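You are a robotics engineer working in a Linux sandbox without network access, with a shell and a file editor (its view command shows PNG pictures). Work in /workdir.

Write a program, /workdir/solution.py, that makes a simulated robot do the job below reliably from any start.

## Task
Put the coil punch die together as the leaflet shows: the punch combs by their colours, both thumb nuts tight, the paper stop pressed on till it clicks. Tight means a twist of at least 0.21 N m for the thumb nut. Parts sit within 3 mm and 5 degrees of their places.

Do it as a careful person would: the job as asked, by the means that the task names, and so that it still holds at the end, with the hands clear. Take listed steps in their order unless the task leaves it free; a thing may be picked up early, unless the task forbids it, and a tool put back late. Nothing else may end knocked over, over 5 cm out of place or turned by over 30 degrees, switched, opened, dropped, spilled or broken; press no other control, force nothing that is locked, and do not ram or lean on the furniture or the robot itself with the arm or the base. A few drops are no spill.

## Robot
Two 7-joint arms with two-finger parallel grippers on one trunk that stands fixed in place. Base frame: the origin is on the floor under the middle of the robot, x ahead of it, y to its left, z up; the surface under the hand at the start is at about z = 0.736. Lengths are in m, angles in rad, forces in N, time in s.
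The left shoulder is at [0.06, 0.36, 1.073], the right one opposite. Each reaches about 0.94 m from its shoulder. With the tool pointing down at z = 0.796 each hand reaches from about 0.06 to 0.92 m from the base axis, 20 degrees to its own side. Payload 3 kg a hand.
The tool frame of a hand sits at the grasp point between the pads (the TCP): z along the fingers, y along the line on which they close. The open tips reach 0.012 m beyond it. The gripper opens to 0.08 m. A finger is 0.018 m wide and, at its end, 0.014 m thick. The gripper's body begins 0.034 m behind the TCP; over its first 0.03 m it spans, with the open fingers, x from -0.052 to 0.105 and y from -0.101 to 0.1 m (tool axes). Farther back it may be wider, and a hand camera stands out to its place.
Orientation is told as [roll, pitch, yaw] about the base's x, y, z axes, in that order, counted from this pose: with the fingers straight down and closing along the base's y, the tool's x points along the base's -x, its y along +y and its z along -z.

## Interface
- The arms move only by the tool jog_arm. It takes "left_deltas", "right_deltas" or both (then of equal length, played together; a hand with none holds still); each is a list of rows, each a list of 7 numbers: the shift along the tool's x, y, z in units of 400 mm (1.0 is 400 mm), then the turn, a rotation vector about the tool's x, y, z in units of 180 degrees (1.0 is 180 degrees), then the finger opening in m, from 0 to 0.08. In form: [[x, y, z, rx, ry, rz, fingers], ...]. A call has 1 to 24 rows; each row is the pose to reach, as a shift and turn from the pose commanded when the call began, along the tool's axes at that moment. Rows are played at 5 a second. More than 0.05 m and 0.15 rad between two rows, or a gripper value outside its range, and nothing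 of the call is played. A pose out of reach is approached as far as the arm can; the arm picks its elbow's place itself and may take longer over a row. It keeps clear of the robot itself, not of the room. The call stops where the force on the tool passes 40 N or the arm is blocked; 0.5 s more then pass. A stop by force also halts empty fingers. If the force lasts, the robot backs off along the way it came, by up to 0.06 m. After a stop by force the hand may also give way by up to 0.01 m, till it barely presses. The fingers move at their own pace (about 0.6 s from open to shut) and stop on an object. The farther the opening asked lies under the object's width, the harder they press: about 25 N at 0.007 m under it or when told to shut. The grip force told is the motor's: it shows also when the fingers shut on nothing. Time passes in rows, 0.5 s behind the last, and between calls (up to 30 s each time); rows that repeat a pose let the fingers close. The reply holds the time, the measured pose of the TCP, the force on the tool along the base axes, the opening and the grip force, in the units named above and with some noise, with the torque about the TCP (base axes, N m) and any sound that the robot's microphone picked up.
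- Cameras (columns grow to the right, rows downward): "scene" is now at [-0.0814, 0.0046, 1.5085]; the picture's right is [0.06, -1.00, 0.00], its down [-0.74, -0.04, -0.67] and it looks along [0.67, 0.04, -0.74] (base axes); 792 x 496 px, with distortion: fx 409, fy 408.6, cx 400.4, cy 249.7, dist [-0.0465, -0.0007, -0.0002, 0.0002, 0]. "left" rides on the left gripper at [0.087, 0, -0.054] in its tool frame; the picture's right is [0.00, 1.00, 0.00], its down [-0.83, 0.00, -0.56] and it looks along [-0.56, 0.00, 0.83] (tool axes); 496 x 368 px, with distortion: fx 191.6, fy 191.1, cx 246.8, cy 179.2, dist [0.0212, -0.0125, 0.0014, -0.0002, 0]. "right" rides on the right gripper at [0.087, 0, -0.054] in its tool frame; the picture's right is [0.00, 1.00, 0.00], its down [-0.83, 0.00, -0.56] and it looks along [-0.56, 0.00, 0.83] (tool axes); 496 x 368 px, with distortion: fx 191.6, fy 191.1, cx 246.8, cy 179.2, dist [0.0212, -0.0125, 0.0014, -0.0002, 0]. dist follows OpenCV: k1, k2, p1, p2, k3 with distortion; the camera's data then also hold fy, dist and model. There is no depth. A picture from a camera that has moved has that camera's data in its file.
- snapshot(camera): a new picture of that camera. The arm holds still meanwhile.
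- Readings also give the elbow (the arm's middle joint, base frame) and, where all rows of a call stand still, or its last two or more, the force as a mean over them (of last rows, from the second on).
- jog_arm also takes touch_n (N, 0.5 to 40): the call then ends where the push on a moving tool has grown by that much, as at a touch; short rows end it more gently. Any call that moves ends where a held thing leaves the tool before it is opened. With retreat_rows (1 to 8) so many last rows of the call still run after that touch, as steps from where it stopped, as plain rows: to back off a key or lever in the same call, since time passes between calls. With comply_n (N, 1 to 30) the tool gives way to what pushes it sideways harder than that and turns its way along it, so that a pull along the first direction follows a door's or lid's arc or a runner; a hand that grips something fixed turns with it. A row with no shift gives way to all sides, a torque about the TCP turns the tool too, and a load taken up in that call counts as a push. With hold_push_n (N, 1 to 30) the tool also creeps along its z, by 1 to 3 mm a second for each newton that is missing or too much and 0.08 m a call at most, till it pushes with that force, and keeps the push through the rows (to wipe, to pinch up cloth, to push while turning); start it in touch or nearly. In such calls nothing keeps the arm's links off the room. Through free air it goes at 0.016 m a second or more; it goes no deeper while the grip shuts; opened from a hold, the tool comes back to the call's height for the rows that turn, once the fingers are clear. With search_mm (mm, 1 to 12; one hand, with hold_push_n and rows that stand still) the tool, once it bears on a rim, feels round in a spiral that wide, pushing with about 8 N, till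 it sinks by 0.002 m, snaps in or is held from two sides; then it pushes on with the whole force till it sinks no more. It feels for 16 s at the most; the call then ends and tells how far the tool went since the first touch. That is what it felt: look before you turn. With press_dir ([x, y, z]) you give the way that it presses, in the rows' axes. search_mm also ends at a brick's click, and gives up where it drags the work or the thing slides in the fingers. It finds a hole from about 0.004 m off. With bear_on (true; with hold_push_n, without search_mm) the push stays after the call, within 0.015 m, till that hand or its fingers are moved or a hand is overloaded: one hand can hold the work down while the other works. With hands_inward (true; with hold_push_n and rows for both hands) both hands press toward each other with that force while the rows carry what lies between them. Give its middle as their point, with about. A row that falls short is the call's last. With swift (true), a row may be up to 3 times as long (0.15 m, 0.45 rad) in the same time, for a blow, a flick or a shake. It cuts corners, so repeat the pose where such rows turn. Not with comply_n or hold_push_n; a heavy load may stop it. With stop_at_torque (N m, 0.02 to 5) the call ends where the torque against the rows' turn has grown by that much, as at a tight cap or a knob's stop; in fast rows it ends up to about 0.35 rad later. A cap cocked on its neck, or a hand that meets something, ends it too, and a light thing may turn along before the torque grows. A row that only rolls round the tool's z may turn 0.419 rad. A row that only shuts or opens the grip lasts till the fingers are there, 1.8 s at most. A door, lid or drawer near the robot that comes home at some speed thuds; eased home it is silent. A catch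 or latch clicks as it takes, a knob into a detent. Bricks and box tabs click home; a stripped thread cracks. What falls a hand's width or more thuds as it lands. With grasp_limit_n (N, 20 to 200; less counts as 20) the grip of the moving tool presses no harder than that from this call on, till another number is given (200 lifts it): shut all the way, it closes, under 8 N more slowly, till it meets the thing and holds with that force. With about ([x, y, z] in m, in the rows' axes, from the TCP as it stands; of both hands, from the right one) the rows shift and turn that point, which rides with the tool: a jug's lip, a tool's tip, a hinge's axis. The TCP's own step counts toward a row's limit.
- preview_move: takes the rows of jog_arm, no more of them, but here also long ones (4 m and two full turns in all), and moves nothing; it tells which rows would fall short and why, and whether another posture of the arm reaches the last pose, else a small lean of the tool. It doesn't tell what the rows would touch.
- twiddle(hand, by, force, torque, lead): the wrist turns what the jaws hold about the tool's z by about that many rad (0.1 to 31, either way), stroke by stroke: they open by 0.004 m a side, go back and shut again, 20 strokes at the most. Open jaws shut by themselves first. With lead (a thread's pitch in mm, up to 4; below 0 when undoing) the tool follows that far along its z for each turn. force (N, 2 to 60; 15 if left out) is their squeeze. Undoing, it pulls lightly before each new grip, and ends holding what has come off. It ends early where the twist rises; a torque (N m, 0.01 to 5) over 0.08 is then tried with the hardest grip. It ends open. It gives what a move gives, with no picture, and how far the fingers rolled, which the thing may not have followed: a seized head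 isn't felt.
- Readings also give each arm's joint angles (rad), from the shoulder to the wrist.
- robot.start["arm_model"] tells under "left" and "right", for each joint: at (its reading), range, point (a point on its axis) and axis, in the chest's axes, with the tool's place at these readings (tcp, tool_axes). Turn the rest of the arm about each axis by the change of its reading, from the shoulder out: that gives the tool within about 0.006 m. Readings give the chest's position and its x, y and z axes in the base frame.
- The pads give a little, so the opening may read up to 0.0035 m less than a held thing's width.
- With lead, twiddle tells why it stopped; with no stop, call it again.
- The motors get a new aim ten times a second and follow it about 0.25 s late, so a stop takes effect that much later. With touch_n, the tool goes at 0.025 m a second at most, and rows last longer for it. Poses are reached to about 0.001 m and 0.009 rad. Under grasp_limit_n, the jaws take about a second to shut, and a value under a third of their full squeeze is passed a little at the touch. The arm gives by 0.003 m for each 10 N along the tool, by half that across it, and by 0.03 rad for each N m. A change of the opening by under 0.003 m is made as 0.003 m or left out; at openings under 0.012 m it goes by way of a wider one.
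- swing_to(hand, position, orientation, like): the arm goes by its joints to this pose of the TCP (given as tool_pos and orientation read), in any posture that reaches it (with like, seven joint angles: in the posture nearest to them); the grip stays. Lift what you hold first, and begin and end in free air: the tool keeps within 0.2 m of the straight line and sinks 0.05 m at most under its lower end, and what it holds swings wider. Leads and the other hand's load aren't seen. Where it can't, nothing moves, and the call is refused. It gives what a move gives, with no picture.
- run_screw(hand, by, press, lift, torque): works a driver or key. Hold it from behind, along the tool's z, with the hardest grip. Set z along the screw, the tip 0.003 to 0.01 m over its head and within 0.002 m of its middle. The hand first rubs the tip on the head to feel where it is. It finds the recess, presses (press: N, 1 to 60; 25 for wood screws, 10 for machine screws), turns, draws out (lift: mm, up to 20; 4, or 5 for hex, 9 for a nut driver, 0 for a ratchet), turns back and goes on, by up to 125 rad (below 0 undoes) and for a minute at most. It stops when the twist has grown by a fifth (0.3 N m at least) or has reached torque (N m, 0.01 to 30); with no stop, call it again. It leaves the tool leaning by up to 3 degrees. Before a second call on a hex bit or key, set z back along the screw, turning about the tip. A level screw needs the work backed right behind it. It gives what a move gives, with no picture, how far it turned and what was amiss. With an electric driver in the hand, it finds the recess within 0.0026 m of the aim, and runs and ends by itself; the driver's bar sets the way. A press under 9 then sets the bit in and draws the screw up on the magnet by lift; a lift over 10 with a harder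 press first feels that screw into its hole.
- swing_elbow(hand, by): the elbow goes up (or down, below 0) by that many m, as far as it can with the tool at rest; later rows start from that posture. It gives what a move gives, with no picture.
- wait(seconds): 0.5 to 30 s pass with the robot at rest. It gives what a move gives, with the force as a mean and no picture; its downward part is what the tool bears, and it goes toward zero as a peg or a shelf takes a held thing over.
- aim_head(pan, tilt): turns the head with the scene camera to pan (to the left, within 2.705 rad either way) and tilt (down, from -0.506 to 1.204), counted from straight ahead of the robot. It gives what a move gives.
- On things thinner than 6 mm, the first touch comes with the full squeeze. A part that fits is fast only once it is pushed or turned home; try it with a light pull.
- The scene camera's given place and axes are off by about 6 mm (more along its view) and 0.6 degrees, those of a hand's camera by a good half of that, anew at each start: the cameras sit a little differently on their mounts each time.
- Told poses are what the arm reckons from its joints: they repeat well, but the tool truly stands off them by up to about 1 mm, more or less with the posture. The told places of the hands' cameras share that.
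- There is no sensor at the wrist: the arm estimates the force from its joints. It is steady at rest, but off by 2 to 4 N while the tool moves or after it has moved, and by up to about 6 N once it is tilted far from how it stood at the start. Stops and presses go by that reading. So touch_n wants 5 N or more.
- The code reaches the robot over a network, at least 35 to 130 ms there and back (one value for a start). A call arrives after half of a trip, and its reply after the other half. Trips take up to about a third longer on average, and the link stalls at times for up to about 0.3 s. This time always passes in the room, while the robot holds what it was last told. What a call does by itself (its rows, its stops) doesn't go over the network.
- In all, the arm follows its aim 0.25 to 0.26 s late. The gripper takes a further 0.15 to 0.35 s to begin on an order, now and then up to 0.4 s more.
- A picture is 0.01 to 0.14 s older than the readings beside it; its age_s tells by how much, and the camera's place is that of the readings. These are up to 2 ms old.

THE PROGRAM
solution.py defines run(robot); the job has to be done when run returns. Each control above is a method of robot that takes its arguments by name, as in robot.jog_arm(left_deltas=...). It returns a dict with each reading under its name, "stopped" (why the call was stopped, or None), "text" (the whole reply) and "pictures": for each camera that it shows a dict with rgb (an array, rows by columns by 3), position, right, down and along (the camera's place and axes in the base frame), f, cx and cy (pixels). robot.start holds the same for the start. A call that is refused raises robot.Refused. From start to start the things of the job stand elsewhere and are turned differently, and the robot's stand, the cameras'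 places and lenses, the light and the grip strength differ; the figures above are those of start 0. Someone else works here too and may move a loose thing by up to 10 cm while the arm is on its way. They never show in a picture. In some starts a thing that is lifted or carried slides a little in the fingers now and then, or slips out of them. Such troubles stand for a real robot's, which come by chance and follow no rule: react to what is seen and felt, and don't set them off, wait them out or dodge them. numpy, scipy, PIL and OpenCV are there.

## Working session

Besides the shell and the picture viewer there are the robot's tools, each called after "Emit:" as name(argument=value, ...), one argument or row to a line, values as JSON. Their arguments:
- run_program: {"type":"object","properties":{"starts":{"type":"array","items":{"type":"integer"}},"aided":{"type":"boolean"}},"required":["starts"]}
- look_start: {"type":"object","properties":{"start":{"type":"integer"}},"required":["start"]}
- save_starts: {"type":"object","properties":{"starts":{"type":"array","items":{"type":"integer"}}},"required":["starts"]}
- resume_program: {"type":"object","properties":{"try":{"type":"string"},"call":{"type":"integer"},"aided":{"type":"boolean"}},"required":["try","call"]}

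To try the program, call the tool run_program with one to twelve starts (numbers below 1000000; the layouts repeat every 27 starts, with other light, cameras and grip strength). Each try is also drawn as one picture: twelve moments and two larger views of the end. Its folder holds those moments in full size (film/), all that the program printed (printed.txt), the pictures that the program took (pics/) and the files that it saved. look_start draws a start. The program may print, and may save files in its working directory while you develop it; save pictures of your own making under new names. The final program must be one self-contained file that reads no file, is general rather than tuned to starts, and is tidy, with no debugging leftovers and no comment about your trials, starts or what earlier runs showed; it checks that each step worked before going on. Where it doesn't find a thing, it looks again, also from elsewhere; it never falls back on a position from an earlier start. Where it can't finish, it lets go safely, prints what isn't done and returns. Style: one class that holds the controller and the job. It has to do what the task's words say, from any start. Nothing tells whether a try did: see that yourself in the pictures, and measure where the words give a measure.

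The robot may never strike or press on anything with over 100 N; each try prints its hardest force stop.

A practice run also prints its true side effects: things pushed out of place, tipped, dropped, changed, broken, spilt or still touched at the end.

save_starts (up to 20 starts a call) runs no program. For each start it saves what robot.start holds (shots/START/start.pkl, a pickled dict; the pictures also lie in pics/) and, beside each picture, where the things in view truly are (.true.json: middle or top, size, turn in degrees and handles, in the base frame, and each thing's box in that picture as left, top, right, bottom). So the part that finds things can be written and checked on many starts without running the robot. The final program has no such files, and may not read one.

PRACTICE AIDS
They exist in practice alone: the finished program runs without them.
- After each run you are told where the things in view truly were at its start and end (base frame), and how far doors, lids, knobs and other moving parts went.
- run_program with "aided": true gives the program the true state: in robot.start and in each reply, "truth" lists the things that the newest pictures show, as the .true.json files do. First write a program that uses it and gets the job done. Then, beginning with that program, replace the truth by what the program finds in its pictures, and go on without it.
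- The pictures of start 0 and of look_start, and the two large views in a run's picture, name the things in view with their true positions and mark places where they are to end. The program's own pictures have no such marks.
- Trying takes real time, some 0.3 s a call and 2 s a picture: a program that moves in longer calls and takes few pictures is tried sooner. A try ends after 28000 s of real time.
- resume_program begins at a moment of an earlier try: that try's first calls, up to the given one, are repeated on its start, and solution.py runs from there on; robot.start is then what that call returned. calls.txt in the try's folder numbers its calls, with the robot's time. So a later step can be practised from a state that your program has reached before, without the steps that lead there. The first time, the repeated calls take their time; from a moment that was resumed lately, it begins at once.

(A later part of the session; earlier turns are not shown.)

View /workdir/tmp/m.png

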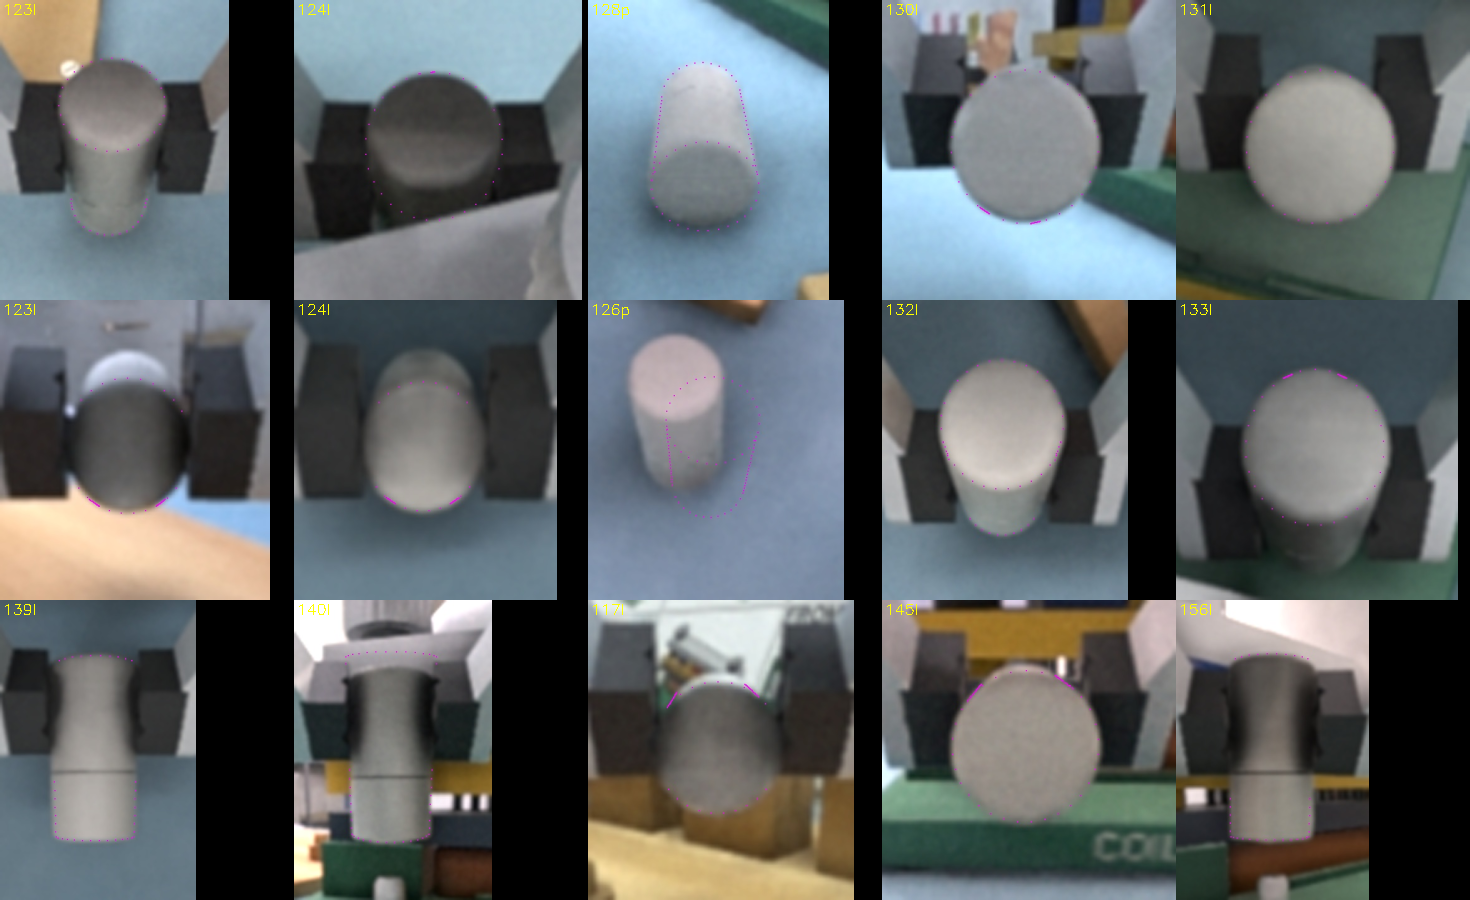

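```bash
cd /workdir && ls && wc -l src/*.py
```

```text
__pycache__
base.py
dev.py
devrun.py
devsol.py
lg
mont.py
old
ov
pics
runs
shots
sm
solution.py
src
start0
states
sub.py
tmp
   334 src/find.py
   167 src/geo.py
   823 src/job.py
   118 src/kin.py
    62 src/parts.py
   328 src/plan.py
   288 src/vis.py
  2120 total
```

```bash
cd /workdir && sed -n 1,420p src/job.py
```

```text
# ---------------------------------------------------------------- the controller and the job

TABLE_GUESS = 0.736
WORKSPACE = np.array([[0.3, -0.55], [1.1, -0.55], [1.1, 0.75], [0.3, 0.75]])
LOOSE_FORMS = (DIE_PLATE, GUIDE_PLATE, TOP_BAR, PAN, *COMBS.values(), SLEEVE, RING, STOP, NUT)
CLOSE, NEAR, FAR = (0.15, 0.19, 0.25), (0.22, 0.28, 0.35), (0.3, 0.38, 0.46)
FAIR_RATING = 0.38
RELAY_COST = 1.2
FASTENED_FROM = {'nut': 11 * MM, 'stop': 11 * MM}


class DieAssembler:
    """Drives both arms and puts the die together.

    A RuntimeError stands for a setback within a step. What has to be seen to before the work goes on, such as
    looking for a part that has gone astray, waits in the list of chores.
    """

    def __init__(self, robot):
        self.robot = robot
        start = robot.start
        chest = frame(start['chest position'], np.array(start['chest axes']).T)
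        self.hands = [Record(name=name, side=side, arm=make_arm(start['arm_model'][name], chest), load=None,
                             camera=Record(name=name, error=np.eye(4)), asked=0.08, parked=False)
                      for name, side in (('left', 1), ('right', -1))]
        self.head = Record(name='scene', error=np.eye(4))
        self.read(start)
        for hand in self.hands:
            hand.aim = hand.T
        self.table, self.region, self.bare = TABLE_GUESS, WORKSPACE, None
        self.shoe, self.fixtures, self.loose, self.seated = None, [], [], []
        self.holds, self.chores, self.mishaps, self.clicked, self.last_sight = {}, [], [], False, None

    # ---- what is known

    def known(self, *without):
        things = self.fixtures + self.seated + self.loose + [self.shoe] * (self.shoe is not None)
        return [t for t in things if all(t is not w for w in without)]

    def forget(self, thing):
        self.loose = [t for t in self.loose if t is not thing]

    def empty(self, places):
        return [p for p in places if all(t.place is not p for t in self.seated)]

    def has_arrived(self, thing, place):
        """Whether a loose part is at the place, or as near to it as it gets before it is made fast."""
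        short = FASTENED_FROM.get(thing.form.kind, 0)
        return thing.form is place.form and lies_at(thing, self.shoe.T @ place.T, 2 * MM + short / 6, 2 * MM + short)

    def ground(self, *without):
        return ground_of(self.known(*without), self.table)

    def uncharted(self):
        """A stand-in for the table and all on it, as long as that has not been seen."""
        blocks = [box((640, 0, 0), (560, 1400, 240)), box((900, 100, 0), (500, 1000, 580))]
        return ground_of([Record(form=Record(solids=blocks), T=frame(self.table * Z))], self.table)

    def holds_for(self, form):
        key = form.kind, form.colour
        if key not in self.holds:
            self.holds[key] = holds_of(form)
        return self.holds[key]

    # ---- moving

    def read(self, reply):
        for hand in self.hands:
            get = {key[len(hand.name) + 1:]: value for key, value in reply.items() if key.startswith(hand.name)}
            hand.T = frame(get['tool_pos'], Rotation.from_euler('xyz', get['orientation']).as_matrix()) @ DOWN
            hand.q, hand.force, hand.opening = np.array(get['joint angles']), np.array(get['ft_force']), get['width']
        if any(word in reply['text'].partition('heard:')[2] for word in ('snap', 'click')):
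            self.clicked = True
        if 'left the tool' in (reply.get('stopped') or ''):
            self.read(self.robot.wait(seconds=1.0))
        return reply

    def play(self, hand, poses, **options):
        """Plays tool poses as rows and returns the reply."""
        rows = [np.r_[step[:3, 3] / 0.4, rotvec(step[:3, :3]) / np.pi, hand.asked].tolist()
                for step in (inv(hand.aim) @ T for T in poses)]
        reply = self.read(self.robot.jog_arm(**{hand.name + '_deltas': rows}, **options))
        if reply['stopped']:
            way = offset(hand.aim, poses[-1])
            share = (hand.T - hand.aim)[:3, 3] @ way[:3] / (way[:3] @ way[:3] + 1e-9)
            poses = [nudged(hand.aim, way * np.clip(share, 0, 1))]
        hand.aim, hand.parked = poses[-1], False
        if 'now the measured one' in reply['text']:
            hand.aim = hand.T
        return reply

    def anchor(self, hand):
        """With the tool in free air, takes the measured pose for the commanded one if the two have parted."""
        if norm(offset(hand.aim, hand.T) * [1, 1, 1, 0.05, 0.05, 0.05]) > 1.5 * MM:
            hand.aim = hand.T

    def push(self, hand, force, rows=3, **options):
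        """Presses straight down with the force."""
        reply = self.play(hand, [hand.aim] * rows, hold_push_n=force, press_dir=(-hand.aim[2, :3]).tolist(), **options)
        self.anchor(hand)
        return reply

    def jog(self, hand, goal, step=0.02, **options):
        """Moves the tool straight to the goal, by step a row; returns why it was stopped, if it was."""
        way = offset(hand.aim, goal)
        count = int(max(norm(way[:3]) / step, norm(way[3:]) / min(5 * step + 0.02, 0.12))) + 1
        poses = [nudged(hand.aim, way * k / count) for k in range(1, count + 1)]
        for k in range(0, count, 24):
            stopped = self.play(hand, poses[k:k + 24], **options)['stopped']
            if stopped:
                return stopped
        return None

    def descend(self, hand, goal, step, touch=6):
        """Lowers the tool to the goal unless it touches something; tells how far above the goal it ended."""
        stopped = self.jog(hand, goal, step, touch_n=touch)
        self.note('down', hand, goal, stopped)
        self.check_load(hand)
        return hand.T[2, 3] - goal[2, 3]

    def rise(self, hand, height):
        self.anchor(hand)
        self.jog(hand, raised(hand.aim, height), 6 * MM)
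        self.anchor(hand)
        self.check_load(hand)

    def set_jaws(self, hand, opening):
        if abs(opening - hand.asked) > MM / 2:
            hand.asked = float(np.clip(opening, 0, 0.08))
            self.play(hand, [hand.aim] * 2)

    def riding_points(self, hand):
        points = [BODY_POINTS[::2], finger_points(max(hand.opening, 0))[::3]]
        if hand.load:
            points.append(apply(hand.grip, surface_points(hand.load.form.solids, 8 * MM)))
        return np.vstack(points)

    def get_clear(self, hand, ground):
        """Lifts the hand straight up out of whatever it is among."""
        gap = headroom(ground, hand.T, self.riding_points(hand))
        if gap < 13 * MM:
            self.rise(hand, min(18 * MM - gap, 0.12))

    def follow(self, hand, T, q, ground):
        """Takes the tool through free air to the pose T, in the posture q."""
        self.get_clear(hand, ground)
        stops = route(hand.arm, ground, self.riding_points(hand), hand.q, q)
        if stops is None:
            raise RuntimeError('no free way for the arm')
        for k, stop in enumerate(stops, 1):
            goal = T if k == len(stops) else forward(hand.arm, stop[None])[0][0]
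            angles = Rotation.from_matrix((goal @ DOWN)[:3, :3]).as_euler('xyz')
            reply = self.read(self.robot.swing_to(hand=hand.name, position=goal[:3, 3].tolist(),
                                                  orientation=angles.tolist(), like=stop.tolist()))
            hand.aim, hand.parked = hand.T if reply['stopped'] else goal, False
            self.check_load(hand)
            if reply['stopped']:
                raise RuntimeError('the arm was stopped on its way: ' + reply['stopped'])

    def park(self, hand, ground):
        if not hand.parked:
            T = frame([0.33, 0.6 * hand.side, self.table + 0.33]) @ tool_pose(0.6 * hand.side, 0)
            self.follow(hand, T, postures(hand.arm, ground, T[None])[0][0], ground)
            hand.parked = True

    def travel(self, hand, T, q, ground):
        """Takes the tool to the pose T once the other arm is out of the way; empty jaws are opened there."""
        for other in self.hands:
            if other is not hand:
                self.park(other, ground)
        self.follow(hand, T, q, ground)
        if not hand.load:
            self.set_jaws(hand, 0.08)

    def hover(self, hand, T, q, least):
        """Travels to a free place above the pose T."""
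        ground, points = self.ground(), self.riding_points(hand)
        if not hand.load:
            points = np.vstack([points, finger_points(0.08)[::3]])
        inward = unit((hand.arm.points[1] - T[:3, 3]) * [1, 1, 0])
        for back in (0, 0.01, 0.02, 0.04):
            above = frame(back * inward) @ T
            above = raised(above, max(least, 18 * MM - min(headroom(ground, pose, points) for pose in (T, above))))
            found = near_posture(hand.arm, above, q)
            if found is not None:
                return self.travel(hand, above, found, ground)
        raise RuntimeError('the place above the work is out of reach')

    # ---- seeing

    def snap(self, camera):
        self.read(self.robot.wait(seconds=0.5))
        picture = self.robot.snapshot(camera=camera.name)['pictures'][camera.name]
        return make_view(picture, camera, np.vstack([arm_solids(h.arm, h.q, h.T, h.opening) for h in self.hands]))

    def look_at(self, point, count, distances, hands=None, ground=None):
        """New views of a point from directions that differ from each other."""
        solids = solids_of([t for t in self.known() if norm(t.T[:3, 3] - point) > 0.03])
        solids = solids[distance(solids, point[None] + 4 * MM * Z)[:, 0] > MM]
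        ground = ground or self.ground()
        offers = [v for hand in hands or self.hands for v in viewpoints(hand, ground, solids, point, distances)]
        views = []
        while offers and len(views) < count:
            ways = np.array([unit(v.T[:3, 3] - point) for v in views] + [-Z])
            offers.sort(key=lambda v: v.cost + 0.5 * v.hand.parked + 0.12 * np.abs(v.q - v.hand.q).max()
                        - 2.5 * min(norm(ways - v.way).min(), 0.9) - 0.7 * v.way[2])
            offer = offers.pop(0)
            try:
                self.travel(offer.hand, offer.T, offer.q, ground)
            except (RuntimeError, self.robot.Refused):
                continue
            views.append(self.snap(offer.hand.camera))
        return views

    def overview(self, ground, pan=0.1, tilt=0.85):
        for hand in self.hands:
            self.park(hand, ground)
        self.read(self.robot.aim_head(pan=pan, tilt=tilt))
        return self.snap(self.head)

    def calibrate(self, things, views, reaches):
        """Fits the things and the cameras' mounts together."""
        cameras = [self.head] + [hand.camera for hand in self.hands]
        beliefs = [belief(t.T, 30, 0.0005, 0.1) if t.form.kind in FIXTURES else loose_belief(t) for t in things]
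        adjust(things, beliefs, views, self.known(*things), reaches, 0.4, cameras)
        self.table = self.shoe.T[2, 3]

    def search(self, form, count, views, point=None, radius=0.0):
        """The likeliest things of a shape in the views: anywhere on the table, or round a point."""
        region, ledge = self.region, 38 * MM
        if point is not None:
            circle = np.float32(point[:2] + radius * spokes(12)[:, :2])
            area, shared = cv2.intersectConvexConvex(circle, np.float32(region))
            if area < 1e-4 or not views:
                return []
            region, ledge = cv2.convexHull(shared)[:, 0].astype(float), 115 * MM
        found = detect(form, count, views, self.known(), self.table, region, ledge)
        for view in views:
            view.maps.clear()
        self.note('found', form, found, views)
        return found[:count]

    def find_shoe(self):
        """Finds the shoe, and measures by it where the cameras sit and how high the table is; returns the views."""
        ground = self.uncharted()
        for pan, tilt in ((0.1, 0.85), (-0.3, 0.7), (0.5, 0.7)):
            self.shoe, self.table = None, TABLE_GUESS
            for camera in [self.head] + [hand.camera for hand in self.hands]:
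                camera.error = np.eye(4)
            wide = self.overview(ground, pan, tilt)
            for shoe in self.search(SHOE, 1, [wide]):
                point = shoe.T[:3, 3]
                views = [view for hand in self.hands for view in self.look_at(point + 0.02 * Z, 3, FAR, [hand], ground)]
                turns = np.array([frame(-point) @ shoe.T @ turn(Z, a) for a in (0, np.pi)])
                shifts = 4 * MM * np.array(list(itertools.product(range(-11, 12), range(-11, 12), range(-4, 5))))
                scores = sweep(SHOE, turns, point + shifts, views, 2.5, 100)
                i, j = np.unravel_index(scores.argmax(), scores.shape)
                self.shoe, shoe.T = shoe, frame(point + shifts[i]) @ turns[j]
                self.head.error = frame(shifts[i] @ wide.told[:3, :3])
                wide.T = wide.told @ self.head.error
                views.append(wide)
                self.calibrate([shoe], views, ((8, 6, 5), (4, 3, 3), (2, 2, 1.5)))
                self.note('shoe', shifts[i], edge_agreement(SHOE, shoe.T, views, solids_of([]))[0])
                if edge_agreement(SHOE, shoe.T, views, solids_of([]))[0] > FAIR_RATING:
                    return views
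        raise RuntimeError('the die shoe is not to be seen')

    def chart(self, views):
        """Finds the leaflet, the table's outline, the board and the rack."""
        self.fixtures, self.region = [], WORKSPACE
        self.fixtures += self.search(LEAFLET, 1, views)
        grid, bare = bare_table(views, self.known(), self.table, WORKSPACE)
        self.region = table_outline(grid, bare)
        for form in (BOARD, RACK):
            self.fixtures.append(wooden_slab(form, views, self.known(), self.table, self.region))
        filled = cv2.morphologyEx(np.uint8(bare), cv2.MORPH_CLOSE, np.ones((11, 11)))
        self.bare = grid[cv2.erode(filled, np.ones((9, 9))) > 0]

    def survey(self):
        """Finds the shoe, the things round it and the loose parts."""
        views = self.find_shoe()
        self.chart(views)
        for fixture, count in zip(self.fixtures[-2:], (5, 3)):
            views += self.look_at(fixture.T[:3, 3] + 0.02 * Z, count, NEAR)
        for hand in self.hands:
            views += self.look_at(self.shoe.T[:3, 3] + 0.04 * Z, 2, (0.2, 0.26), [hand])
        self.calibrate([self.shoe, self.fixtures[-2]], views, ((4, 3, 2), (2, 1.5)))
        self.chart(views)
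        for form in LOOSE_FORMS:
            count = sum(place.form is form for place in PLACES)
            found = [t for t in self.search(form, count, views) if t.rating > 0.3]
            self.loose += found
            self.chores += [partial(self.hunt, form, self.fixtures[-2].T[:3, 3])] * (count - len(found))
        self.calibrate([self.shoe, self.fixtures[-2]] + [t for t in self.loose if t.rating > CLEAR_RATING], views,
                       ((2, 1.5, 1.5),))

    def inspect(self, thing):
        """Takes a close look at a loose part; if it is there, it is known anew and returned."""
        form, point = thing.form, thing.T[:3, 3]
        views = self.look_at(point, 3, NEAR if form.radius > 0.05 else CLOSE)
        self.forget(thing)
        found = [polished(fitted(form, thing.T, views, self.known(), self.table), views, self.known(), self.table)]
        if found[0].rating < 0.65:
            found += self.search(form, 1, views, point, 0.03 + form.radius)
        thing = best_rated(found)
        self.note('found', form, [thing], views)
        if thing.rating < FAIR_RATING:
            return None
        thing.inspected = True
        self.loose.append(thing)
        return thing

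    def hunt(self, form, point):
        """Looks for a part round a point, then farther and farther off."""
        tiles = grid_over(self.region + 0.08, 0.22).reshape(-1, 2)
        tiles = tiles[(within(self.region, tiles) > 0) & (norm(tiles - point[:2]) > 0.08)]
        heights = widened(self.ground().heights, 30)
        for tile in [point[:2], *tiles[np.argsort(norm(tiles - point[:2]))][:9]]:
            middle = np.r_[tile, min(heights[cells_of(tile)], self.table + 0.05) + 0.01]
            views = self.look_at(middle, 4, NEAR)
            for guess in self.search(form, 1, views, middle, 0.16 + form.radius):
                if guess.rating > 0.2 and self.inspect(guess):
                    return

    def lose(self, thing, point):
        self.forget(thing)
        self.chores.append(partial(self.hunt, thing.form, point))

    def relocate_die(self):
        """Measures afresh where the die stands."""
        die, others = joined(self.shoe, self.seated), self.known(self.shoe, *self.seated)
        views = self.look_at(die.T[:3, 3] + 0.12 * Z, 4, CLOSE[1:])
        seen = fitted(die.form, die.T, views, others, self.table)
        if seen.rating < FAIR_RATING:
            seen = best_rated([seen] + detect(die.form, 1, views, others, self.table, self.region))
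        self.note('found', SHOE, [seen], views)
        if seen.rating < 0.2:
            raise RuntimeError('the die shoe is not to be seen')
        seen.T = frame([*seen.T[:2, 3], self.table], seen.T[:3, :3])
        adjust([seen], [belief(seen.T, [3, 3, 0.1], 0.0005, 0.03)], views, others, ((3, 2), (1.5, 1.5)), 0.4)
        self.shift_die(seen.T)

    def shift_die(self, T):
        step = T @ inv(self.shoe.T)
        for thing in [self.shoe] + self.seated:
            thing.T = step @ thing.T

    def measure_load(self, hand, slack):
        """Measures how the part sits in the jaws, also if it has slid since the last look; returns the view."""
        view = self.snap(hand.camera)
        self.check_load(hand)
        thing, known, before = hand.load, self.known(), hand.T @ hand.grip
        (last_view, last_pose), self.last_sight = self.last_sight, (view, hand.T)

        def refit(T, slack):
            guess = Record(form=thing.form, T=T)
            prior = belief(T, np.array([slack, 0.3, slack]), np.array([0.006, 0.06 * slack, 0.006]), axes=hand.T[:3, :3])
            adjust([guess], [prior], [view], known, ((5, 4, 3), (2, 1.5)))
            guess.rating, earlier = (edge_agreement(thing.form, pose @ inv(hand.T) @ guess.T, [v], solids_of(known))[0]
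                                     for v, pose in ((view, hand.T), (last_view, last_pose)))
            guess.gain = guess.rating - earlier
            return guess

        pads = hand.T @ frame(PAD_MIDDLE * Z)
        turns = np.array([frame(R=pads[:3, :3]) @ turn(Y, a) @ inv(pads) @ before
                          for a in np.arange(-0.7, 0.7, min(0.1, 2 * MM / thing.form.radius))])
        places = apply(pads, MM * np.array([(x, 0, z) for x in range(-12, 13, 2) for z in range(-12, 13, 2)]))
        scores = sweep(thing.form, turns, places, [view], 2.0)
        tops = zip(*np.unravel_index(np.argsort(-scores, axis=None)[:18:3], scores.shape))
        kept, slid = refit(before, slack), [refit(frame(places[i]) @ turns[j], 3) for i, j in tops]
        best = best_rated([kept] + [s for s in slid if s.gain > kept.gain + 0.2 and s.rating > FAIR_RATING])
        thing.T, thing.rating, hand.grip = best.T, best.rating, inv(hand.T) @ best.T
        self.note('load', thing, view, before, kept.gain, best_rated(slid).gain, kept.rating, best_rated(slid).rating)
        return view

    def measure_base(self, base, view, load):
        """The pose of the shoe or the board as it shows in this view."""
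        riders = self.seated if base is self.shoe else []
        seen, others = joined(base, riders), self.known(base, *riders) + [load]
        adjust([seen], [belief(seen.T, 0.2, 0.001, 0.002)], [view], others, ((3, 2), (1.5, 1.5)))
        seen.rating, count = edge_agreement(seen.form, seen.T, [view], solids_of(others))
        self.note('die', seen, view, base.T, count)
        if base is self.shoe and seen.rating < 0.2 and count > 100:
            self.chores.append(self.relocate_die)
            raise RuntimeError('the die is not where it was')
        return seen.T

    def look_over(self, thing, place, views):
        """Measures how far down a part has gone that was let go at its place."""
        guesses, others = [], self.known(thing)
        for height in np.arange(0, place.drop + 8 * MM, 2.5 * MM):
            guess = Record(form=thing.form, T=raised(self.shoe.T @ place.T, height))
            adjust([guess], [belief(guess.T, [1, 1, 3], 0.04)], views, others, ((3, 2), (1.5, 1.5)))
            guess.rating = edge_agreement(guess.form, guess.T, views, solids_of(others))[0]
            guesses.append(guess)
        best = best_rated(guesses)
        thing.T, thing.rating = best.T, best.rating
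        self.note('seat', thing, views[0], self.shoe.T @ place.T)

    # ---- planning

    def options(self, ground, form, holds, T, drop=0.0, care=1.0, hands=None):
        """The ways to hold a thing at the pose T; those like one that went wrong before cost more."""
        options = hold_options(hands or self.hands, ground, form, holds, T, 4 * MM, drop, care)
        for option, bad in itertools.product(options.values(), self.mishaps):
            apart = (option.poses - bad)[:, :3] * [1, 1, 1, 30]
            option.costs += 1.5 * np.exp(-3 * (apart ** 2).sum((1, 2)))
        return options

    def reach_for(self, ground, form, holds, T, drop=0.0):
        """The best way to put a hand on a thing at the pose T, or None."""
        options = self.options(ground, form, holds, T, drop)
        return best_transfer(self.hands, holds, options, options)

    def stopovers(self, form, ground):
        """Groups of places where a part can be left for a while, the handiest group first."""
        if form.kind == 'comb':
            board, pins = self.fixtures[-2], -form.hull[:, 2].min() - 10 * MM
```

```bash
cd /workdir && sed -n 420,830p src/job.py
```

```text
            board, pins = self.fixtures[-2], -form.hull[:, 2].min() - 10 * MM
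            slots = [frame([*slot[9:11], 48 * MM]) @ turn(Z, np.pi / 2) for slot in SLOTS]
            yield [Record(place=None, base=board, T=T, entry=pins, drop=3 * MM, penalty=0) for T in slots
                   if room(ground.heights, (board.T @ T)[None], surface_points(form.solids[:1], 4 * MM))[0] > -2 * MM]
        shoulders = np.array([hand.arm.points[1] for hand in self.hands])
        skin = surface_points(form.solids, 5 * MM)
        for spot in itertools.islice(free_spots(ground, self.bare, self.region, shoulders), 4):
            poses = [(frame(spot) @ T, penalty) for T, penalty in resting_poses(form)]
            yield [Record(place=None, base=None, T=T, entry=0, drop=MM, penalty=penalty) for T, penalty in poses
                   if room(ground.maps[4], T[None], skin)[0] > -MM and within(self.region, apply(T, skin)).min() > 0]

    def plan_move(self, thing, source, places):
        """The first leg of the cheapest way to get a part to one of the places, by stopovers if need be; or None."""
        form, holds, ground = thing.form, self.holds_for(thing.form), self.ground(thing)
        seats = [Record(place=p, base=self.shoe, T=p.T, entry=p.entry, drop=p.drop, penalty=0) for p in places]
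        stations, best = [], None
        for level, group in enumerate(itertools.chain([seats], self.stopovers(form, ground))):
            for station in group:
                station.options = self.options(ground, form, holds, pose_of(station), station.drop)
                station.rest = 0 if station.place else np.inf if places else station.penalty
            stations += group
            for _, a, b in itertools.product(range(3), stations, stations):
                if b.rest + RELAY_COST < a.rest and (leg := best_transfer(self.hands, holds, a.options, b.options)):
                    a.rest = min(a.rest, a.penalty + RELAY_COST + leg.cost + b.rest)
            for station in stations:
                leg = best_transfer(self.hands, holds, source, station.options)
                if leg and leg.cost + station.rest < (best.total if best else np.inf):
                    best = Record(**vars(leg), station=station, total=leg.cost + station.rest)
            if best and best.total < 3.2 + 3 * level:
                break
        return best

    def choose(self, things, places, care):
        """A part that can be moved on, the easiest first but those on the die before all, with the plan; or None."""
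        ranked = []
        for thing in things:
            holds = self.holds_for(thing.form)
            source = self.options(self.ground(thing), thing.form, holds, thing.T, care=care)
            on_die = (np.abs(apply(inv(self.shoe.T), thing.T[:3, 3])[:2]) < SHOE.solids[0, 12:14]).all()
            ranked.append((min((holds.costs + o.costs).min() for o in source.values()) - 10 * on_die, thing, source))
        for cost, thing, source in sorted(ranked, key=lambda entry: entry[0]):
            if np.isfinite(cost) and (plan := self.plan_move(thing, source, [p for p in places if p.form is thing.form])):
                return thing, plan
        return None

    def placement(self, hand, station, ground):
        """The best way to leave the held part at the station, as it sits in the jaws; or None."""
        holds = hold_set([(inv(hand.grip), hand.width, 0, 0)])
        options = self.options(ground, hand.load.form, holds, pose_of(station), station.drop + 2 * MM, 0.3, [hand])
        return best_transfer([hand], holds, options, options)

    # ---- handling

    def check_load(self, hand):
        if hand.load and hand.opening < 2 * MM:
            thing, hand.load = hand.load, None
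            self.lose(thing, hand.T[:3, 3])
            raise RuntimeError('the part has slipped out of the jaws')

    def open_round(self, hand, T, width, ground):
        """Opens the jaws wider than the width, by as much as there is room for at the pose T."""
        self.set_jaws(hand, width + next((s for s in (24 * MM, 16 * MM, 10 * MM, 7 * MM)
                                          if room(ground.maps[1], T[None], finger_points(width + s))[0] > 0), 4 * MM))

    def come_down(self, hand, T):
        """From above the pose T, lowers the empty hand to it."""
        self.jog(hand, frame([*T[:2, 3], hand.aim[2, 3]], T[:3, :3]))
        left = self.descend(hand, T, 4 * MM)
        if left > 2.5 * MM:
            left = self.descend(hand, T, 2 * MM, 5)
        if left > 2.5 * MM:
            raise RuntimeError('the fingers met something')

    def grasp(self, thing, plan):
        """Closes a hand on a loose part, after a last look at it from above."""
        hand = plan.hand
        self.hover(hand, plan.take, plan.take_posture, 0.04)
        view, before, others = self.snap(hand.camera), thing.T, self.known(thing)
        adjust([thing], [belief(thing.T, 1, 0.05)], [view], others, ((4, 3), (2, 1.5)))
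        needed = 0.25 if thing.inspected else 0.4
        thing.rating, thing.inspected = edge_agreement(thing.form, thing.T, [view], solids_of(others))[0], False
        self.note('pick', thing, view, before)
        shown, thing.rating = thing.rating, 0
        if shown < needed or norm(offset(before, thing.T) * [1, 1, 1, 0.015, 0.015, 0.015]) > 4 * MM:
            raise RuntimeError('the part is not where it was')
        take = frame(thing.T[:3, 3] - before[:3, 3]) @ plan.take
        self.open_round(hand, take, plan.width, self.ground(thing))
        self.come_down(hand, take)
        wide = hand.asked
        self.set_jaws(hand, 0)
        if not -4.5 * MM < hand.opening - plan.width < 3 * MM:
            self.set_jaws(hand, wide)
            raise RuntimeError('the jaws did not close on the part')

    def pick(self, thing, plan):
        hand = plan.hand
        self.grasp(thing, plan)
        hand.load, hand.grip, hand.width = thing, inv(plan.hold), plan.width
        hand.grip[[0, 2], 3] = (inv(hand.T) @ thing.T)[[0, 2], 3]
        self.forget(thing)
        self.last_sight = self.snap(hand.camera), hand.T
        self.rise(hand, 0.03)
        self.measure_load(hand, 1.0)

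    def line_up(self, hand, station):
        """Brings the held part just over the station; returns the tool's pose with the part home, and the drop."""
        ground = self.ground()
        for _ in range(3):
            grip, way = hand.grip, self.placement(hand, station, ground)
            if way is None or abs(hand.opening - hand.width) > 5 * MM:
                raise RuntimeError('the part cannot be put there as it is held')
            home = raised(way.leave, -way.drop) @ grip
            self.hover(hand, way.leave, way.leave_posture, station.entry - way.drop + 0.02)
            self.jog(hand, raised(way.leave, station.entry - way.drop + 0.01), 5 * MM, touch_n=8)
            view = self.measure_load(hand, 0.6)
            if norm(offset(grip, hand.grip) * [1, 1, 1, 0.04, 0.04, 0.04]) < 3 * MM:
                break
        if station.base:
            home = self.measure_base(station.base, view, hand.load) @ inv(station.base.T) @ home
        goal = home @ inv(hand.grip)
        self.jog(hand, raised(goal, station.entry + 8 * MM), 2 * MM)
        return goal, way.drop

    def ease_in(self, hand, goal, entry, drop, enough):
        """Lowers the held part over what guides it, feeling for the way where it catches; tells whether it came
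        to within enough of the goal."""
        self.descend(hand, raised(goal, max(entry - 4 * MM, drop)), MM)
        if hand.T[2, 3] - goal[2, 3] < entry - 2.5 * MM:
            self.descend(hand, raised(goal, drop), 2 * MM)
        for _ in range(3):
            before = hand.T[2, 3]
            if before - goal[2, 3] < enough:
                break
            self.push(hand, 7, search_mm=2.5)
            self.note('down', hand, goal, 0)
            self.check_load(hand)
            if before - hand.T[2, 3] < 1.5 * MM:
                break
        return hand.T[2, 3] - goal[2, 3] < enough

    def deliver(self, hand, station):
        """Leaves the held part at the station."""
        thing, self.clicked = hand.load, False
        for _ in range(2):
            goal, drop = self.line_up(hand, station)
            enough = FASTENED_FROM.get(thing.form.kind, drop + 2 * MM)
            if (self.ease_in(hand, goal, station.entry, drop, enough) if station.base
                    else self.descend(hand, raised(goal, -5 * MM), MM) < 12 * MM):
                break
        else:
            self.chores += [self.relocate_die] * (station.base is self.shoe)
            raise RuntimeError('the part does not go home')
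        short = hand.T[2, 3] - goal[2, 3] if station.place and thing.form.kind in FASTENED_FROM else 0
        self.release(hand)
        thing.T, thing.rating = raised(goal, short) @ hand.grip, 1

    def release(self, hand):
        self.check_load(hand)
        thing, hand.load = hand.load, None
        thing.T, thing.rating = hand.T @ hand.grip, 0
        self.loose.append(thing)
        self.open_round(hand, hand.T, max(hand.width, hand.opening), self.ground(thing))
        self.rise(hand, 0.03)

    def set_down(self, hand):
        """Gets a part out of the hand and onto a free spot of the table, however it is held."""
        ground = self.ground()
        for group in self.stopovers(hand.load.form, ground):
            ways = [way for way in (self.placement(hand, s, ground) for s in group if not s.base) if way]
            if ways:
                way = min(ways, key=lambda w: w.cost)
                break
        else:
            spot = next(free_spots(ground, self.bare, self.region, hand.arm.points[1:2]))
            poses = np.array([frame(spot + 0.1 * Z) @ tool_pose(yaw, 0) for yaw in np.arange(12) * np.pi / 6])
            q, costs = postures(hand.arm, ground, poses, hand.q)
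            gaps = room(ground.maps[4], poses, self.riding_points(hand))
            k = np.argmin(costs - 100 * gaps)
            way = Record(leave=raised(poses[k], -gaps[k]), leave_posture=q[k])
        self.hover(hand, way.leave, way.leave_posture, 0.03)
        self.descend(hand, raised(way.leave, -0.02), 2 * MM)
        self.release(hand)

    def transfer(self, thing, plan):
        """Carries a part from where it lies to the plan's station. A pose counts as a mishap till it has worked."""
        self.note('plan', thing, plan)
        self.mishaps.append(plan.take)
        self.pick(thing, plan)
        self.mishaps[-1] = plan.leave
        self.deliver(plan.hand, plan.station)
        self.mishaps.pop()

    def tighten(self, nut, home):
        """Runs a nut down its thread and ends with strokes at the hardest grip; tells whether it came tight."""
        plan = self.reach_for(self.ground(nut), NUT, TURNING_HOLD, home)
        if plan is None:
            raise RuntimeError('the nut is out of reach')
        hand = plan.hand
        self.hover(hand, plan.take, plan.take_posture, 0.03)
        self.set_jaws(hand, 0.044)
        self.come_down(hand, raised(plan.take, max(nut.T[2, 3] - home[2, 3] - 2 * MM, 0)))
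        for angle in (15, 15, 10, 10, 10):
            reply = self.read(self.robot.twiddle(hand=hand.name, by=angle, force=15, torque=0.27, lead=1.25))
            hand.aim, hand.asked = hand.T, hand.opening
            upright = tool_pose(np.arctan2(-hand.T[1, 0], -hand.T[0, 0]), 0)
            self.jog(hand, frame([*home[:2, 3], max(hand.T[2, 3], plan.take[2, 3])]) @ upright)
            if reply['stopped']:
                break
        self.jog(hand, hand.aim @ turn(Z, min(hand.arm.high[6] - hand.q[6] - 2.1, 0)))
        self.set_jaws(hand, 0)
        for _ in range(2):
            self.jog(hand, hand.aim @ turn(Z, 1.0), 0.01)
        self.set_jaws(hand, 0.044)
        self.rise(hand, 0.03)
        return bool(reply['stopped'])

    def press_home(self, stop, home):
        """Presses the paper stop down with the shut fingers; tells whether it clicked."""
        plan = self.reach_for(self.ground(stop), STOP, PRESSING_HOLDS, home)
        if plan is None:
            raise RuntimeError('the paper stop is out of reach')
        hand = plan.hand
        self.hover(hand, plan.take, plan.take_posture, 0.03)
        self.set_jaws(hand, 0)
        self.jog(hand, frame([*plan.take[:2, 3], hand.aim[2, 3]], plan.take[:3, :3]))
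        self.descend(hand, raised(plan.take, -2 * MM), 2 * MM)
        for force in (12, 20, 30):
            self.push(hand, force, 10)
            self.note('down', hand, plan.take, 0)
            if self.clicked:
                break
        self.rise(hand, 0.04)
        return self.clicked

    def confirm(self, thing, place):
        """Makes fast a part that lies at its place, if it needs that, and counts it as seated if it is seen so."""
        def is_home(within):
            return thing.rating > 0.3 and lies_at(thing, self.shoe.T @ place.T, within, within)

        make_fast = {'nut': self.tighten, 'stop': self.press_home}.get(thing.form.kind)
        fast = make_fast is None or make_fast(thing, self.shoe.T @ place.T)
        if not (thing.inspected and is_home(2 * MM)):
            self.look_over(thing, place, [self.snap(min(self.hands, key=lambda h: h.parked).camera)])
            if not is_home(1.5 * MM):
                self.relocate_die()
                top = apply(self.shoe.T @ place.T, thing.form.hull[:, 2].max() * Z)
                self.look_over(thing, place, self.look_at(top, 3, CLOSE))
        if not (fast and is_home(2 * MM)):
            thing.rating, thing.inspected = 0, False
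            raise RuntimeError(f'the {place.name} is not home yet')
        self.forget(thing)
        self.seated.append(Record(form=thing.form, T=self.shoe.T @ place.T, place=place))

    def haul(self, plan):
        """With the jaws shut on a thing, slides it as planned and lets go."""
        hand = plan.hand
        self.jog(hand, frame((plan.leave - plan.take)[:3, 3]) @ hand.aim, 3 * MM, touch_n=30)
        self.set_jaws(hand, plan.width + 5 * MM)
        self.rise(hand, 0.04)

    def slide(self, thing):
        """Slides a long part to where it can be lifted; tells whether there was a way."""
        form, ground = thing.form, self.ground(thing)
        if form.radius < 0.05:
            return False
        holds = sliding_holds(form)
        source = self.options(ground, form, holds, thing.T, care=0.2)
        for length in (0.015, 0.025, 0.04, 0.06, 0.09, 0.13):
            ends = []
            for shift in length * unit(spokes(12) @ thing.T[:3, :3].T * [1, 1, 0]):
                poses = np.array([frame(share * shift) @ thing.T for share in np.linspace(0, 1, 12)])
                if slides_freely(ground, self.region, form, poses):
                    lifts = [self.reach_for(ground, form, self.holds_for(form), T) for T in poses[[-1, -4]]]
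                    ends += [(lifts[0].cost, shift)] if all(lifts) else []
            for _, shift in sorted(ends, key=lambda end: end[0]):
                if plan := best_slide(self.hands, ground, holds, source, shift):
                    self.note('SLIDE', form.colour, shift, plan.hold[:3, 3])
                    self.mishaps.append(plan.take)
                    self.grasp(thing, plan)
                    thing.T = frame(shift) @ thing.T
                    self.haul(plan)
                    return True
        return False

    def clear_round(self, thing):
        """Moves away a loose part that keeps the hands from this one; tells whether there was a way."""
        for other in sorted(self.loose, key=lambda t: norm((t.T - thing.T)[:3, 3]))[1:5]:
            if (self.reach_for(self.ground(thing, other), thing.form, self.holds_for(thing.form), thing.T)
                    and (choice := self.choose([other], [], 1.0))):
                self.transfer(*choice)
                return True
        return False

    def workable(self, T):
        """Whether the hands can get at every part's place with the shoe at the pose T."""
        parts = [Record(form=place.form, T=T @ place.T) for place in PLACES]
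        for place in PLACES[::-1]:
            part = parts.pop()
            ground = ground_of(self.fixtures + [Record(form=SHOE, T=T)] + parts, self.table)
            extra = {'nut': [TURNING_HOLD], 'stop': [PRESSING_HOLDS]}.get(part.form.kind, [])
            for holds in extra + [self.holds_for(part.form)]:
                plan = self.reach_for(ground, part.form, holds, part.T, place.drop)
                if plan is None or plan.cost > 4:
                    return False
        return True

    def plan_tow(self):
        """The shortest pull on a pillar that brings the whole die within reach, and where it ends; or None."""
        ground = self.ground(self.shoe)
        for length, heading, x in itertools.product((0.03, 0.045, 0.06, 0.08, 0.11), (0, 1, -1, 2, -2, 3, -3), PILLARS):
            pillar, across = np.array([x, AXIS, 0]) * MM, turn(Z, np.pi / 2 + 0.35 * heading)
            poses = towed(self.shoe.T, pillar, length * across[:3, 1])
            if slides_freely(ground, self.region, SHOE, poses):
                source = self.options(ground, SHOE, TOWING_HOLD, frame(apply(self.shoe.T, pillar)) @ across)
                plan = best_slide(self.hands, ground, TOWING_HOLD, source, length * across[:3, 1])
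                if plan and self.workable(frame(0.01 * X) @ poses[-1]):
                    return plan, poses[-1]
        return None

    # ---- the job

    def bring_within_reach(self):
        """Pulls the shoe nearer by a pillar if the hands could not finish the die where it stands."""
        for _ in range(3):
            if self.workable(frame(3 * MM * X) @ self.shoe.T) or not (tow := self.plan_tow()):
                return
            plan, end = tow
            self.note('DRAG', (plan.leave - plan.take)[:3, 3], end[:3, 3])
            try:
                self.hover(plan.hand, plan.take, plan.take_posture, 0.06)
                self.set_jaws(plan.hand, 0.04)
                self.come_down(plan.hand, plan.take)
                self.set_jaws(plan.hand, 0)
                self.haul(plan)
                self.shift_die(end)
            except (RuntimeError, self.robot.Refused) as setback:
                self.note('SETBACK', setback)
                self.mishaps.append(plan.take)
            self.relocate_die()

    def advance(self, places):
        """Makes one move toward filling the places."""
        things = [t for t in self.loose if any(p.form is t.form for p in places)]
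        doubtful = [t for t in things if not t.inspected and t.rating < (0.99 if t.form is STOP else 0.58)]
        if doubtful:
            if not self.inspect(doubtful[0]):
                self.lose(doubtful[0], doubtful[0].T[:3, 3])
        elif not things:
            self.chores.append(partial(self.hunt, places[0].form, self.shoe.T[:3, 3]))
            raise RuntimeError('the part is not to be seen')
        elif arrived := [(t, p) for t in things for p in places if self.has_arrived(t, p)]:
            self.confirm(*arrived[0])
        elif choice := self.choose(things, places, 1.0) or self.choose(things, places, 0.2):
            self.transfer(*choice)
        elif not any(self.slide(t) or self.clear_round(t) for t in things):
            raise RuntimeError('no hand can take hold of the part')

    def fill(self, places):
        """Does one step of the leaflet, going on after setbacks; tells whether it is done."""
        setbacks = 0
        for _ in range(30 * len(places)):
            if not self.empty(places) or setbacks > 5 + len(places):
                break
            try:
                for hand in self.hands:
                    if hand.load:
                        self.set_down(hand)
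                if self.chores:
                    self.chores[0]()
                    del self.chores[0]
                else:
                    self.advance(self.empty(places))
            except (RuntimeError, self.robot.Refused) as setback:
                self.note('SETBACK', setback)
                setbacks += 1
        return not self.empty(places)

    def withdraw(self):
        """Sets down what is held and takes both hands away from the work."""
        for hand in sorted(self.hands, key=lambda h: h.parked):
            try:
                if hand.load:
                    self.set_down(hand)
                self.park(hand, self.ground() if self.fixtures else self.uncharted())
            except (RuntimeError, self.robot.Refused) as setback:
                print(f'The {hand.name} hand stays where it is: {setback}')

    def assemble(self):
        try:
            self.survey()
            self.bring_within_reach()
            for places in STEPS:
                self.note('step', places)
                if not self.fill(places):
                    break
        except (RuntimeError, self.robot.Refused) as setback:
            print('Cannot go on:', setback)
        self.withdraw()
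        missing = [place.name for place in self.empty(PLACES)]
        print('Not done: ' + ', '.join(missing) if missing else 'The die is put together.')


def run(robot):
    DieAssembler(robot).assemble()
```

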